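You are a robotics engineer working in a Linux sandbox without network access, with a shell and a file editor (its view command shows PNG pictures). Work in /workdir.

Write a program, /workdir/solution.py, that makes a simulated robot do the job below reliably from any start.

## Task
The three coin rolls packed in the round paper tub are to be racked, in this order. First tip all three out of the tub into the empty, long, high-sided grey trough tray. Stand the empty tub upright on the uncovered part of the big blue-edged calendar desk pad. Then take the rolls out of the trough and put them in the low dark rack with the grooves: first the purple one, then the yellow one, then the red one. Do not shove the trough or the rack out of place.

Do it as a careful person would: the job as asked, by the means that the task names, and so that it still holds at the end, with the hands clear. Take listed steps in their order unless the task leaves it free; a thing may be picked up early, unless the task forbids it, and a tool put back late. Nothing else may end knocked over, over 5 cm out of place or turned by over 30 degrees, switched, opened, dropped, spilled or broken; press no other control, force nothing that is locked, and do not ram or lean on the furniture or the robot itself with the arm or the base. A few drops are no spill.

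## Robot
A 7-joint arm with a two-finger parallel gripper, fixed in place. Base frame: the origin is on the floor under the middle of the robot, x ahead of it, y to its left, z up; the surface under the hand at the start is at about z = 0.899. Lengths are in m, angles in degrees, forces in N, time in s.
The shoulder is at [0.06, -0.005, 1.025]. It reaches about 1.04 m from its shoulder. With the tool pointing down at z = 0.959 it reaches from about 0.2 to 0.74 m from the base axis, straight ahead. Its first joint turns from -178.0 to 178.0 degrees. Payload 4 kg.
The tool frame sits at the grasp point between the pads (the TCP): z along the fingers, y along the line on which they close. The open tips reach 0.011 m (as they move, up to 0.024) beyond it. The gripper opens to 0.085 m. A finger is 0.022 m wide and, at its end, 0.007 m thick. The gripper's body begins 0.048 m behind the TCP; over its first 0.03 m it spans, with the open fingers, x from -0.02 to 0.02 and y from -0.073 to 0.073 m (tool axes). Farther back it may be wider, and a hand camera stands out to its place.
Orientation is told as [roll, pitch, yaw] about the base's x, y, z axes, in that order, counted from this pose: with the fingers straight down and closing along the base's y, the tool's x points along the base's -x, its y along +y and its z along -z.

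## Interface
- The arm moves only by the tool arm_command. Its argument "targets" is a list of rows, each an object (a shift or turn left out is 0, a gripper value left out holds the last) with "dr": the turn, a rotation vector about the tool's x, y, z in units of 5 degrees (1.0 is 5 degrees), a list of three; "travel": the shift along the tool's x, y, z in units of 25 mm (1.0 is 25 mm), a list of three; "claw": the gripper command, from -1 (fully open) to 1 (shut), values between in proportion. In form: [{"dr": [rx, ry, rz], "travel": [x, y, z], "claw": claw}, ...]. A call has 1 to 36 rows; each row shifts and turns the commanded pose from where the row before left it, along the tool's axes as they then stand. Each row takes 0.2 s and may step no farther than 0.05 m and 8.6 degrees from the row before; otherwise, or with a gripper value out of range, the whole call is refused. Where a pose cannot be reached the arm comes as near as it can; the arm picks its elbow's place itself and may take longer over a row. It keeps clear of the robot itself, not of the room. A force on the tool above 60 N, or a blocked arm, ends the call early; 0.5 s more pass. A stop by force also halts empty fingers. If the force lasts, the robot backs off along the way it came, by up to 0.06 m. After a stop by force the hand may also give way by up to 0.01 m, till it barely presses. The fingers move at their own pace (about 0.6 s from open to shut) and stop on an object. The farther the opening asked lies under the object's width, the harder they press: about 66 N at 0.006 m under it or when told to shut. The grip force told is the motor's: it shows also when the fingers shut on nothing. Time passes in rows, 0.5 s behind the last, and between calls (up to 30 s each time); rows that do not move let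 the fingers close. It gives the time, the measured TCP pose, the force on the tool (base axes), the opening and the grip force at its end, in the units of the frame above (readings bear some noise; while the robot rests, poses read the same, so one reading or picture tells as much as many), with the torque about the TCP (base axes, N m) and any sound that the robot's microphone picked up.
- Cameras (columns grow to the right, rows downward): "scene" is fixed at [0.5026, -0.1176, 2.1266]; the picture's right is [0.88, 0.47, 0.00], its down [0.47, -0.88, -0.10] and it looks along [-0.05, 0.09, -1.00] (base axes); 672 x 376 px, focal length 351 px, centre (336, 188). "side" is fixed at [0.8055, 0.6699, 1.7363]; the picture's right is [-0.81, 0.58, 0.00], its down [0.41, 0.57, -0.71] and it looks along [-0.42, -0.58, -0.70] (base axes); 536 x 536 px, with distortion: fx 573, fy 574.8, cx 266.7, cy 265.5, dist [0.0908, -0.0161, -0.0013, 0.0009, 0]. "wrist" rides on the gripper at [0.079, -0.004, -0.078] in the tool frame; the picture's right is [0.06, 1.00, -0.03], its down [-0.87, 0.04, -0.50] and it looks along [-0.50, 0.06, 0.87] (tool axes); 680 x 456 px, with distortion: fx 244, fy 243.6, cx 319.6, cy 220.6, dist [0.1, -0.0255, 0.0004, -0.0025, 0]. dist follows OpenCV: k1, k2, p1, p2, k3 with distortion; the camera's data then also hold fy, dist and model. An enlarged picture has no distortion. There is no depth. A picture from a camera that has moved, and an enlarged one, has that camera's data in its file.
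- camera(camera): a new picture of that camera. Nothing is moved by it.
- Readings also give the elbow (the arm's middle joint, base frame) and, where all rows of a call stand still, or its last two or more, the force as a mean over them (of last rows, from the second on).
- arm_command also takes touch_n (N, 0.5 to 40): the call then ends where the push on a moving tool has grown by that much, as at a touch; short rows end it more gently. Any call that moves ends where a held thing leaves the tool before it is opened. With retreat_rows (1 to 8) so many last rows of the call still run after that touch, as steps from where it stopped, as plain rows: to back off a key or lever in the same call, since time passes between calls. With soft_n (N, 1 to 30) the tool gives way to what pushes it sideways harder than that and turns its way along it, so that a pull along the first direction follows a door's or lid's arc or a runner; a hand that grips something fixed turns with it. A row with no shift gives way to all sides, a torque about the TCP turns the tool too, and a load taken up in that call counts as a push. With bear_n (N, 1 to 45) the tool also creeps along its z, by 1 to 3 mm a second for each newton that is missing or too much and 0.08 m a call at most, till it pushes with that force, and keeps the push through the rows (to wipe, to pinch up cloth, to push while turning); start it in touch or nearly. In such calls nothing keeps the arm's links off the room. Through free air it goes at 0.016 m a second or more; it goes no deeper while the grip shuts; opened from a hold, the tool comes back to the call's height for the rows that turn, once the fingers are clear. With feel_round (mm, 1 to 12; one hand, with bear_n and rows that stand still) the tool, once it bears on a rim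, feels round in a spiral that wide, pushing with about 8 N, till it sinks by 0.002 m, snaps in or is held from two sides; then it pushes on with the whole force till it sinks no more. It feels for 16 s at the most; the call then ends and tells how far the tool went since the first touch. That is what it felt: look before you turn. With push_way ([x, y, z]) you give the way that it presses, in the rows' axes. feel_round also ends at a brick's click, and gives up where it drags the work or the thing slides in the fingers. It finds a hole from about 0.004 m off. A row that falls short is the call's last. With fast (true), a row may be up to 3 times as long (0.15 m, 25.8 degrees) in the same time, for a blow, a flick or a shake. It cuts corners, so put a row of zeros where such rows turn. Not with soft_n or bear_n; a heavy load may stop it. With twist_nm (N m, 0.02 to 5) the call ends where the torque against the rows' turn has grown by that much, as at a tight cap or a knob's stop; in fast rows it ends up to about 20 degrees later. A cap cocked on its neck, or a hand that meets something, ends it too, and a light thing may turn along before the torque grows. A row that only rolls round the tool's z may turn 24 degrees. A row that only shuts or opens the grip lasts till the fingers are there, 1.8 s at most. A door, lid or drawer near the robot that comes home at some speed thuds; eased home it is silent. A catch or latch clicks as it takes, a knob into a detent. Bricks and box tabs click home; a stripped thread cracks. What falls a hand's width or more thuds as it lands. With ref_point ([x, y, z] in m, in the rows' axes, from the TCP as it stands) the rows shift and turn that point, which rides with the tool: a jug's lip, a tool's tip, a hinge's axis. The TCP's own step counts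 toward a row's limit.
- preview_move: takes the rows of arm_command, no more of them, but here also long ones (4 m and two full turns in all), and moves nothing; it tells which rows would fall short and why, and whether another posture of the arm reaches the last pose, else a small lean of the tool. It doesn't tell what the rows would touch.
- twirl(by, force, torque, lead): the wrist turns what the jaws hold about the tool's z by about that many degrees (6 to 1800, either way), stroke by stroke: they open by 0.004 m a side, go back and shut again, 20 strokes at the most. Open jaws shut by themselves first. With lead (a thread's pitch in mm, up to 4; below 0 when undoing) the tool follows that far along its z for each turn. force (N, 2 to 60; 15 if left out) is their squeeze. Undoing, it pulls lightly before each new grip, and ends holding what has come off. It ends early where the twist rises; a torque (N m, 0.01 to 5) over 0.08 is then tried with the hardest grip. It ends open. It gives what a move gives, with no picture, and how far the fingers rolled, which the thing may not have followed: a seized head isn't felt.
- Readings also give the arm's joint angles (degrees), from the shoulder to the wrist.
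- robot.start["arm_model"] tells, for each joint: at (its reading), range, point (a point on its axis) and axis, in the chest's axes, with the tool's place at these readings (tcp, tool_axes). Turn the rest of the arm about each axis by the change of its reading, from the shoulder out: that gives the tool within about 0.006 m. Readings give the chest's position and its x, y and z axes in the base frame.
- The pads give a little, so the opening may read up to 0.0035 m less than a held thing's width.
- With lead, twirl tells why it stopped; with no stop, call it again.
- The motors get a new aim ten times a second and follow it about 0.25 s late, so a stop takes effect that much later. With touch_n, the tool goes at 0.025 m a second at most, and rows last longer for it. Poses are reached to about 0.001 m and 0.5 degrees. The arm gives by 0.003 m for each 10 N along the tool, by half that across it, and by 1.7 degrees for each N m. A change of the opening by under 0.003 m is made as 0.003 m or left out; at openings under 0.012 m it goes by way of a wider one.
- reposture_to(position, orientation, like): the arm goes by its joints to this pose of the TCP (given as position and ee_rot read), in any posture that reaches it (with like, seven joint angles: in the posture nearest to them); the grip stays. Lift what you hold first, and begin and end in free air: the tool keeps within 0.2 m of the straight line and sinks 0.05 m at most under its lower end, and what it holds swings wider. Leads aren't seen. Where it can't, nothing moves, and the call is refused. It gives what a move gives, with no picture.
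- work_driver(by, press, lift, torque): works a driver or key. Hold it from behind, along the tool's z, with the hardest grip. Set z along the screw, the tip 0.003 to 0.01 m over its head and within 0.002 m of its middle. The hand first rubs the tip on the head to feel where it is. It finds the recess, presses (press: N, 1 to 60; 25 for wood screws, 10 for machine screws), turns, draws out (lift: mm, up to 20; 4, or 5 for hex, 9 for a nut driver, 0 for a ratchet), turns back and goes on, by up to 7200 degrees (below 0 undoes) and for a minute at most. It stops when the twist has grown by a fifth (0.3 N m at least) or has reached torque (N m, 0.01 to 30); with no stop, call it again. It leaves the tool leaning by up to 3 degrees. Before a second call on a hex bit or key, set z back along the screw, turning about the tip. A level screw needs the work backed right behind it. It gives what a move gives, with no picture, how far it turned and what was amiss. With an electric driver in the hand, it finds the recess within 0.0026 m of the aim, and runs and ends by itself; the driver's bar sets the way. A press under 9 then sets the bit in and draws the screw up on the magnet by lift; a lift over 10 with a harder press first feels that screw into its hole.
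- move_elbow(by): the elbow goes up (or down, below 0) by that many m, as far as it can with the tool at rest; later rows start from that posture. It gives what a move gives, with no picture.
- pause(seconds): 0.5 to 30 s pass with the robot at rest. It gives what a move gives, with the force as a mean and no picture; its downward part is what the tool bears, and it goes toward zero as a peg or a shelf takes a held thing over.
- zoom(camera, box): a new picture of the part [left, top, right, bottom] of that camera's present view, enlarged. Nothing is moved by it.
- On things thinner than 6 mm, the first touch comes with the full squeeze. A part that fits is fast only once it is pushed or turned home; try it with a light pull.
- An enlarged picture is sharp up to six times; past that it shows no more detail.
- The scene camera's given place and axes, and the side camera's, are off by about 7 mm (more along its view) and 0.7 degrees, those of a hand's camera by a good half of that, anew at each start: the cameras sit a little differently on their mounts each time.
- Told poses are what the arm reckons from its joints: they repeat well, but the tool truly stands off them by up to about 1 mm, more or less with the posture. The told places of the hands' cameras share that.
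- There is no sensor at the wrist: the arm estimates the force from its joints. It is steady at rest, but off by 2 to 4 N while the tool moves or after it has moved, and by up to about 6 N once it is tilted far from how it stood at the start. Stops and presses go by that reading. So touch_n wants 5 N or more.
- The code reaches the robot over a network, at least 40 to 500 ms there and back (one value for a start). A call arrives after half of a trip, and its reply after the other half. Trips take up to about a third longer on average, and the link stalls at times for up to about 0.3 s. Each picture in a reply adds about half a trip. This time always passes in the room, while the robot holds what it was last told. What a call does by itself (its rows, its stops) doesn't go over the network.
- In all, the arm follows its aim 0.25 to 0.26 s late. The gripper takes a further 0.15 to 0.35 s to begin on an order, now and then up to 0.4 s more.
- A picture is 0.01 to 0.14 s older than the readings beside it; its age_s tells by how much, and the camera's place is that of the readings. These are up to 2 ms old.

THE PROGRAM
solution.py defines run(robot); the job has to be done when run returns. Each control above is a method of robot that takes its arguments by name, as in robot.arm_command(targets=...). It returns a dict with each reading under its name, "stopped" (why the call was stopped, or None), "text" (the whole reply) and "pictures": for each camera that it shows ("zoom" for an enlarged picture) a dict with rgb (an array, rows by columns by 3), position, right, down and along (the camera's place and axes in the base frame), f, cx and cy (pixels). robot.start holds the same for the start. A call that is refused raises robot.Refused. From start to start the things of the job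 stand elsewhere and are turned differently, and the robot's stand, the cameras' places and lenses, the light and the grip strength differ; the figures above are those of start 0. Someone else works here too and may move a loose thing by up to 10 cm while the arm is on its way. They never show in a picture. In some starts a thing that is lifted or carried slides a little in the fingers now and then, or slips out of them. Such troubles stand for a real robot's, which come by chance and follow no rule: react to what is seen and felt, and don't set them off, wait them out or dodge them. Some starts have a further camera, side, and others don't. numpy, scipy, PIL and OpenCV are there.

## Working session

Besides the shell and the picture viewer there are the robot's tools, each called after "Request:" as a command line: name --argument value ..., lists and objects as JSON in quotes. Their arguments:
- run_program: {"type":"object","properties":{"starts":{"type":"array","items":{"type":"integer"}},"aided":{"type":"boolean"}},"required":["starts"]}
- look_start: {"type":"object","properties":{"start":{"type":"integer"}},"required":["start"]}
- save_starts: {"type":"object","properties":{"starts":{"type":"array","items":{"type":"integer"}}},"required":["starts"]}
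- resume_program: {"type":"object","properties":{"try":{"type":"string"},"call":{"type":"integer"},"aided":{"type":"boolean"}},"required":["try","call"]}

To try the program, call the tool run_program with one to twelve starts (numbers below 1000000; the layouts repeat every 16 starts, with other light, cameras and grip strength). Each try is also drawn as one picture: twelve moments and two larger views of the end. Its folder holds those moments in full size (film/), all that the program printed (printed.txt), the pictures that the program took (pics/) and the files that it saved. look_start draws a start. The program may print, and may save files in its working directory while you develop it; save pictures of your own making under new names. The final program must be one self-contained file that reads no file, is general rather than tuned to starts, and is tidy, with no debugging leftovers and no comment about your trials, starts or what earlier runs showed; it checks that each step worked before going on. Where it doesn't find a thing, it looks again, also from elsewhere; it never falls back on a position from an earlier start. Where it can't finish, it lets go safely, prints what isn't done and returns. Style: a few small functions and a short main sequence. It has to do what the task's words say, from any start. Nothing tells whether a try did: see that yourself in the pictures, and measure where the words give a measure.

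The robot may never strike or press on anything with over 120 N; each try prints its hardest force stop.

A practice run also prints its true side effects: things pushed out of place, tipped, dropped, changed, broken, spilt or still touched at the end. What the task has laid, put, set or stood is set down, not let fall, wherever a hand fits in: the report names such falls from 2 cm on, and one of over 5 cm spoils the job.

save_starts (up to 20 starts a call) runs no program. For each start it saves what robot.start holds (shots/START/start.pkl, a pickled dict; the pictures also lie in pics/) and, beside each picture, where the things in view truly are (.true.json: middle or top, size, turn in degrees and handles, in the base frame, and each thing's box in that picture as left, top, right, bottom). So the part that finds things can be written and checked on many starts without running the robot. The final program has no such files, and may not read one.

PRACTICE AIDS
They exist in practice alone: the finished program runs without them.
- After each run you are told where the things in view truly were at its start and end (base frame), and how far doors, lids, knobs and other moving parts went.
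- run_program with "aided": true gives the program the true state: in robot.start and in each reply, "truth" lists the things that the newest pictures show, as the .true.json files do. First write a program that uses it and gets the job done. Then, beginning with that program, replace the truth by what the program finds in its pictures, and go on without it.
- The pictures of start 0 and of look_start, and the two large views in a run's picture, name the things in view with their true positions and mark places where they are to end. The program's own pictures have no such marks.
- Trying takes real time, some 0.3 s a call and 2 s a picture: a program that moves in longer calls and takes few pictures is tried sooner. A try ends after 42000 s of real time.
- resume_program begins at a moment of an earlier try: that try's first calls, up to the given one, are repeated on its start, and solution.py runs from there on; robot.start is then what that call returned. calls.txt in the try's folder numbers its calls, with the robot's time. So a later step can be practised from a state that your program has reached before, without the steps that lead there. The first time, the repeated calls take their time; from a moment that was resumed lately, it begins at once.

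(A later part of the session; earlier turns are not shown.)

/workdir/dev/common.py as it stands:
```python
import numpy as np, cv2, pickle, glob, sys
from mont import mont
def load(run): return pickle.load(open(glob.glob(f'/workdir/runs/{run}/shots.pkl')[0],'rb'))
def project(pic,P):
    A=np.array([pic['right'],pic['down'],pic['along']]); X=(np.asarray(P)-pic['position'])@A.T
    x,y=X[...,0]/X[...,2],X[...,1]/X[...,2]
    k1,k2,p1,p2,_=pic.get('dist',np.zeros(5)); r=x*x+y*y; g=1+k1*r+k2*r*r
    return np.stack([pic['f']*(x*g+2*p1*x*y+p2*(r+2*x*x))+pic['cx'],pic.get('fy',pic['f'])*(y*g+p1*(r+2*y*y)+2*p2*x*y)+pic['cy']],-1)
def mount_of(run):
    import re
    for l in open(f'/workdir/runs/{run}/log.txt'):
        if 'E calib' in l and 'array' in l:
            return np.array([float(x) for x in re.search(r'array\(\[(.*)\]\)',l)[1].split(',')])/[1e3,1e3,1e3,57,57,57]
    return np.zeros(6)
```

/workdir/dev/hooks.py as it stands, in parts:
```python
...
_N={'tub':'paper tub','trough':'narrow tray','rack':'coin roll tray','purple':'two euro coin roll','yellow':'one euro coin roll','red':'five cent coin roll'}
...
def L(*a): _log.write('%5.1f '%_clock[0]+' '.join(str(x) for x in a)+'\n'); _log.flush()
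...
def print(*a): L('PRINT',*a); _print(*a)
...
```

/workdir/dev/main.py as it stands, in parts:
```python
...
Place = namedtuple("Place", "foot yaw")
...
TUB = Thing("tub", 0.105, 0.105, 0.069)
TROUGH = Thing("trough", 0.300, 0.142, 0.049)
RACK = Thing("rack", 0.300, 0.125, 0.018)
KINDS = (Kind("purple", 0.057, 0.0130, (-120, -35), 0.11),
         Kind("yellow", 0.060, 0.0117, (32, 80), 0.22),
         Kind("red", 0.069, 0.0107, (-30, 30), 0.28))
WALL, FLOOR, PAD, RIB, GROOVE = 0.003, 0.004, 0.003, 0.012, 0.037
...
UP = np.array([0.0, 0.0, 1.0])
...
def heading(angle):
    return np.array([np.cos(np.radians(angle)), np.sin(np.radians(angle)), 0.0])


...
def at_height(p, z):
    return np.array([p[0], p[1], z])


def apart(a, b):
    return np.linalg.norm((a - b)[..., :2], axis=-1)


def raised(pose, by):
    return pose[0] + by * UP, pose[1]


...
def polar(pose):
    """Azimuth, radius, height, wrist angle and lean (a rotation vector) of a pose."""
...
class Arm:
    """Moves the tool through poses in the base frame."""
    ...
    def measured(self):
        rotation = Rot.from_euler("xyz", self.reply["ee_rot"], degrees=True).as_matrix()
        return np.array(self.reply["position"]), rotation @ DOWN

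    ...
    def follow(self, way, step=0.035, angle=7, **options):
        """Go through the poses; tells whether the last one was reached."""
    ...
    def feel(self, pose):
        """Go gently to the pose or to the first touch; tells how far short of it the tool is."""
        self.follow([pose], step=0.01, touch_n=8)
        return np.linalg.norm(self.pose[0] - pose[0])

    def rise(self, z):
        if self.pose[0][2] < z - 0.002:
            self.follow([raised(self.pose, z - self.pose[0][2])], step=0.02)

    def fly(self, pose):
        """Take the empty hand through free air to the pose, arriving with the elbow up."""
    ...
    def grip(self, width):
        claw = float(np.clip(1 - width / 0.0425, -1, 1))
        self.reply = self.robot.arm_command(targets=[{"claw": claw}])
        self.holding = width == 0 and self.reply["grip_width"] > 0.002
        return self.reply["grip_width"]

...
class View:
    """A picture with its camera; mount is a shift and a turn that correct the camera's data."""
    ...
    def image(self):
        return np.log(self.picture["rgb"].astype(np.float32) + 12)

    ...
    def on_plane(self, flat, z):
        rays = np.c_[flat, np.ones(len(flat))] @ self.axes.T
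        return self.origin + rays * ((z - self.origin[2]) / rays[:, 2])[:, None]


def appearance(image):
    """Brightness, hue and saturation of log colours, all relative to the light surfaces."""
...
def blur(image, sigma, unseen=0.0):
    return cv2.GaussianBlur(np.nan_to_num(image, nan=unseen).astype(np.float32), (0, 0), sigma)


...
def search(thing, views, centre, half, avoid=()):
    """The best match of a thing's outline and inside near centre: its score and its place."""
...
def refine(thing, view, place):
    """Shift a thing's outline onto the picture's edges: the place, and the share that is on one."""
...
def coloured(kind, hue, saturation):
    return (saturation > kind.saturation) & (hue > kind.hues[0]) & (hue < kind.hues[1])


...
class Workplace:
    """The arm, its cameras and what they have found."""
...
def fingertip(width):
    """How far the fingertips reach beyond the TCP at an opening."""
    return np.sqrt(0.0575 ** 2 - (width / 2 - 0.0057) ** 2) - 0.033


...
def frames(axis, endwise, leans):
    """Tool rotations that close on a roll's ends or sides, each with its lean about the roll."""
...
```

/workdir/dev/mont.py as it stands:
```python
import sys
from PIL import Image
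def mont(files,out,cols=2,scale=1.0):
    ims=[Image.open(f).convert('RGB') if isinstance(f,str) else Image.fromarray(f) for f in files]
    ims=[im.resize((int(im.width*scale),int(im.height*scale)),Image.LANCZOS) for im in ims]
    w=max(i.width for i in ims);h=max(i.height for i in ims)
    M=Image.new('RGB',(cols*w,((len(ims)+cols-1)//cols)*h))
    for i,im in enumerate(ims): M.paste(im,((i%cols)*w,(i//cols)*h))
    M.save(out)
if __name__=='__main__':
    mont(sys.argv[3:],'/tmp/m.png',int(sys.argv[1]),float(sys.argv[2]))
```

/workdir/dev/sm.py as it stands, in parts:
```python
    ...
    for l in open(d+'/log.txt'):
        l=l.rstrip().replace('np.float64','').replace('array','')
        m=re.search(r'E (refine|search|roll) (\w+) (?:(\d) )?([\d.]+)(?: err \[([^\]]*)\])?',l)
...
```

```bash
cd /workdir && grep -n -E "^(31[0-9]|32[0-9]|33[0-2]|47[0-9])\." runs/025_start45/log.txt | cut -c1-170 | grep -v "E search"; grep -E " (316|317|318)\.[0-9] s" runs/025_start45/calls.txt; cat dev/p5.py
```

```text
200:310.2   #122 arm_co 4 [0.433, -0.4842, 1.0057] q [-58, 46, -14, 46, 10, 89, 37] w 0.0336 g 0 F [0.1, -1.0, 0.3] 
201:312.6   #123 repost 0 [0.3816, -0.4241, 1.0391] q [-52, 25, 10, 77, -14, 71, 54] w 0.0336 g 0 F [0.0, 0.5, -1.5] 
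202:312.6   #124 picture 28 wrist
204:312.6 E refine rack 1.00 err [-0.2 -0.4] 0.0
205:312.6 E roll purple 1 0.94 err [-0.  -0.4 -0.2] -0.6 pitch 0
206:312.6 E roll yellow 1 0.97 err [-0.2 -2.5 -0.5] 0.4 pitch 0
207:316.5   #125 repost 0 [0.378, -0.0443, 1.0701] q [-31, -6, -18, 109, -5, 66, 14] w 0.0336 g 0 F [0.6, -0.5, -0.2] 
208:316.5   #126 picture 29 wrist
210:316.5 E refine trough 0.97 err [ 0.2 -0.5] -0.1
211:316.5 E roll red 1 1.00 err [ 0.4 -1.2  0.5] 0.4 pitch 0
212:316.5 E grasps red 0 None in trough [('p', [-368, -10, 17], 80), ('y', [-448, 6, 16], 81), ('r', [-129, 31, 15], 74)]
213:319.2   #127 arm_co 1 [0.3784, -0.0444, 1.0699] q [-31, -6, -18, 109, -5, 66, 14] w 0.0 g 19 F [0.4, -0.3, -0.4] 
214:324.9   #128 repost 0 [0.4078, -0.1706, 1.0259] q [-20, 12, 8, 97, -2, 71, -77] w 0.0 g 18 F [-0.3, -0.9, -0.3] 
215:325.9   #129 arm_co 1 [0.4072, -0.1718, 0.9916] q [-20, 14, 8, 101, -2, 65, -77] w 0.0 g 18 F [0.2, -1.1, 0.6] 
216:328.9   #130 arm_co 6 [0.4079, -0.1722, 0.9458] q [-18, 17, 11, 106, -4, 57, -75] w 0.0 g 16 F [0.4, -2.3, 2.3] STOP stopped in row 6: the force on the tool changed b
217:331.1   #131 arm_co 7 [0.4155, -0.1428, 0.9564] q [-14, 16, 10, 106, -3, 59, -81] w 0.0 g 19 F [-0.4, -2.0, -1.6] 
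218:331.1 NUDGED red
219:332.5   #132 arm_co 3 [0.4152, -0.1425, 1.0072] q [-13, 12, 10, 100, -2, 68, -81] w 0.0 g 18 F [0.7, -2.0, -2.6] 
305:471.6   #184 repost 0 [0.4107, -0.1708, 1.0261] q [-20, 12, 7, 96, -2, 71, -76] w 0.0 g 19 F [0.3, 0.3, 0.2] 
306:472.6   #185 arm_co 1 [0.4105, -0.1706, 0.992] q [-18, 14, 10, 100, -3, 66, -74] w 0.0 g 19 F [-0.2, 0.6, 1.5] 
307:475.5   #186 arm_co 6 [0.4109, -0.1698, 0.9459] q [-18, 17, 10, 106, -4, 57, -74] w 0.0 g 19 F [-1.0, 0.0, 1.7] STOP stopped in row 6: the force on the tool changed b
308:477.7   #187 arm_co 7 [0.4175, -0.1405, 0.9569] q [-14, 16, 9, 106, -3, 59, -78] w 0.0 g 19 F [-3.5, -0.8, 0.0] 
309:477.7 NUDGED red
310:479.1   #188 arm_co 3 [0.4169, -0.1409, 1.0066] q [-14, 13, 10, 100, -2, 68, -79] w 0.0 g 19 F [0.1, 0.2, -2.8] 
125 316.5 s reposture_to
126 316.9 s camera
VAR=((35,40,.022),(35,40,.032),(35,40,.040),(60,40,.032),(35,20,.034))
def run(robot):
    robot=_Proxy(robot); arm=Arm(robot)
    def st(tag):
        t=_T['paper tub']; p,R=arm.measured()
        _print(' ',tag,1000*R.T@(np.array(t['centre'])-p),'tilt',t['tilt'],'w',arm.reply['grip_width'],'g',arm.reply['grasp_force'],arm.reply['stopped'] or '')
    robot.camera(camera='scene')
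    for back,slant,depth in VAR:
        t=_T['paper tub']; foot=at_height(t['centre'],t['foot_top_z'][0]); top=foot+TUB.height*UP
        if t['tilt']>10: return
        face=wrap(_T[_N['red']]['yaw']+90,bearing(foot-SHOULDER)-110,180)
        pinch=rim_pinch(back,slant,depth); pose=holding(pinch,top,turn(UP,face)); _print(back,slant,depth)
        arm.grip(0.021); arm.rise(1.04); arm.fly(raised(pose,0.08)); arm.follow([(pose[0]+0.045*UP+0.1*at_height(pose[0]-foot,0),pose[1])])
        s=arm.feel(pose); arm.grip(0); st('grip %.0f'%(1000*s))
        arm.carry([raised(pose,0.05)],step=0.015); st('lift')
        W=[holding(pinch,top+0.07*UP,turn(UP,face)@turn([0,1,0],a)) for a in (30,60)]
        for w in W: arm.carry([w],angle=5); st('tilt')
        arm.carry([W[0],raised(pose,0.05),raised(pose,0.03)],angle=5); st('back'); arm.set_down(pose[0][2]-0.003,0.02); arm.rise(1.04)
```

```bash
cd /workdir && cat > dev/p7.py <<'E'

def _run(robot):
    work=Workplace(robot) if 'scene' in robot.start['pictures'] and 'wrist' in robot.start['pictures'] else None
    arm=Arm(robot)
    robot.camera(camera='wrist'); z=_T['narrow tray']['foot_top_z'][0]
    look=arm.pose; kind=KINDS[2]
    def st():
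        arm.fly(look); robot.camera(camera='wrist'); t=_T[_N['red']]; return np.array(t['centre']),t['yaw'],np.array(_T['narrow tray']['centre'])
    c,yaw,tc=st()
    for mode,amount in (('press',.002),('bear',6),('press',.0035),('bear',10)):
        ahead=heading(yaw+90); ahead*=np.sign(ahead@(tc-c))
        R=min((R for R,_ in frames(heading(yaw),True,(0,))),key=lambda R:abs(polar((c,R))[3]))
        pose=c+(kind.radius+fingertip(0))*UP-0.003*ahead,R
        arm.grip(0); arm.fly(raised(pose,.08)); arm.follow([raised(pose,.045)]); arm.feel(raised(pose,-.006))
        p0=arm.pose[0]
        if mode=='press':
            pr=p0-amount*UP; arm.follow([(pr,R),(pr,R),(pr,R)]); F=arm.reply['wrist_force']; arm.follow([(pr+0.018*ahead,R)],step=.004)
        else:
            F=0; arm.follow([(p0,R),(p0,R),(p0+0.018*ahead,R)],step=.004,bear_n=amount)
        F2=arm.reply['wrist_force']; p1=arm.measured()[0]; arm.pose=arm.measured()
        arm.rise(z+.11); c2,yaw2,tc2=st()
        L('VARIANT',mode,amount,'touch',1000*(p0-pose[0]),'end',1000*(p1-pose[0]),F,F2,'roll',1000*(c2-c),yaw2-yaw,'trough',1000*(tc2-tc)); c,yaw,tc=c2,yaw2,tc2
_run0=_run
def _run(robot):
    class W: pass
    globals()['Workplace']=lambda r:None
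    _run0(robot)
E
cat dev/main.py dev/hooks.py dev/p7.py > solution.py
```

```text
(no output)
```

Request:
resume_program --try "025_start45" --call 126 --aided true

```text
start 45: the program ran to its end; ended at 404 s after 37 calls; force stops 0; side effects: roll tray was pushed out of place; picture: runs/028_start45/film.png
truly, at the start (base frame, m): paper tub middle [0.447, 0.193, 0.931], turned -99.0 degrees; narrow tray middle [0.439, -0.038, 0.921], turned 1.0 degrees; desk pad top [0.442, 0.385, 0.899], turned -87.0 degrees; two euro coin roll middle [0.464, 0.191, 0.913], turned 81.0 degrees; coin roll tray middle [0.444, -0.43, 0.905], turned 80.0 degrees; one euro coin roll middle [0.43, 0.196, 0.912], turned 77.0 degrees; five cent coin roll middle [0.445, 0.194, 0.928], turned -100.0 degrees; player card middle [0.581, -0.009, 0.944], turned -87.0 degrees; ok key middle [0.591, 0.108, 0.93], slid to -0.0 (shut 0.0, open 0.002); player card middle [0.617, -0.007, 0.944], turned -87.0 degrees; pay out key middle [0.588, 0.16, 0.93], slid to -0.0 (shut 0.0, open 0.002); plus ten key middle [0.629, 0.11, 0.93], slid to -0.0 (shut 0.0, open 0.002); plus five key middle [0.626, 0.162, 0.93], slid to -0.0 (shut 0.0, open 0.002); player card middle [0.653, -0.005, 0.944], turned -87.0 degrees; zero key middle [0.576, -0.116, 0.916], slid to -0.0 (shut 0.0, open 0.002); one key middle [0.601, -0.114, 0.916], slid to -0.0 (shut 0.0, open 0.002)
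truly, at the end (base frame, m): paper tub middle [0.438, 0.409, 0.934], turned -94.0 degrees; narrow tray middle [0.46, 0.024, 0.921], turned 1.0 degrees; desk pad top [0.442, 0.385, 0.899], turned -87.0 degrees; two euro coin roll middle [0.449, -0.407, 0.914], turned -10.0 degrees; coin roll tray middle [0.444, -0.43, 0.905], turned 80.0 degrees; one euro coin roll middle [0.433, -0.485, 0.913], turned -10.0 degrees; five cent coin roll middle [0.429, -0.104, 0.911], turned 165.0 degrees; player card middle [0.581, -0.009, 0.944], turned -87.0 degrees; zero key middle [0.576, -0.116, 0.916], slid to -0.0 (shut 0.0, open 0.002); comma key middle [0.577, -0.144, 0.916], slid to -0.0 (shut 0.0, open 0.002); player card middle [0.617, -0.007, 0.944], turned -87.0 degrees; one key middle [0.601, -0.114, 0.916], slid to -0.0 (shut 0.0, open 0.002); equals key middle [0.579, -0.171, 0.916], slid to -0.0 (shut 0.0, open 0.002); two key middle [0.603, -0.142, 0.916], slid to -0.0 (shut 0.0, open 0.002); ok key middle [0.591, 0.108, 0.93], slid to -0.0 (shut 0.0, open 0.002); plus key middle [0.581, -0.199, 0.916], slid to -0.0 (shut 0.0, open 0.002)
truly, parts that move: ok key slides from 0 (shut) to 2 (open) mm: -0 at the start, -0 to -0 on the way, -0 at the end; pay out key slides from 0 (shut) to 2 (open) mm: -0 at the start, -0 to -0 on the way, -0 at the end; plus ten key slides from 0 (shut) to 2 (open) mm: -0 at the start, -0 to -0 on the way, -0 at the end; plus five key slides from 0 (shut) to 2 (open) mm: -0 at the start, -0 to -0 on the way, -0 at the end; zero key slides from 0 (shut) to 2 (open) mm: -0 at the start, -0 to -0 on the way, -0 at the end; one key slides from 0 (shut) to 2 (open) mm: -0 at the start, -0 to -0 on the way, -0 at the end; comma key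 slides from 0 (shut) to 2 (open) mm: -0 at the start, -0 to -0 on the way, -0 at the end; equals key slides from 0 (shut) to 2 (open) mm: -0 at the start, -0 to -0 on the way, -0 at the end
```

```bash
cd /workdir && grep -E "VARIANT|CRASH" runs/028*/log.txt
```

```text
340.5 VARIANT press 0.002 touch [ 0.6  0.1 -0. ] end [ 5.1 16.9  0.1] [1.1, -2.0, 3.0] [-0.5, -3.1, 3.9] roll [ 6. 14.  0.] 0.0 trough [ 5. 14.  0.]
360.8 VARIANT bear 6 touch [-0.3 -0.  -0.1] end [ 4.8 15.8 -0. ] 0 [-0.4, -5.7, 4.8] roll [ 5. 16.  0.] 1.0 trough [ 5. 16.  0.]
382.3 VARIANT press 0.0035 touch [ 0.3 -0.5  0.1] end [ 4.7 16.  -0.1] [0.8, -3.3, 8.2] [-0.2, -1.7, 8.3] roll [ 6. 17.  0.] 0.0 trough [ 5. 17.  0.]
403.2 VARIANT bear 10 touch [ 0.5  0.1 -0. ] end [ 4.9 16.4 -0. ] 0 [-0.3, -3.9, 9.7] roll [ 4. 16.  0.] 0.0 trough [ 5. 16.  0.]
```

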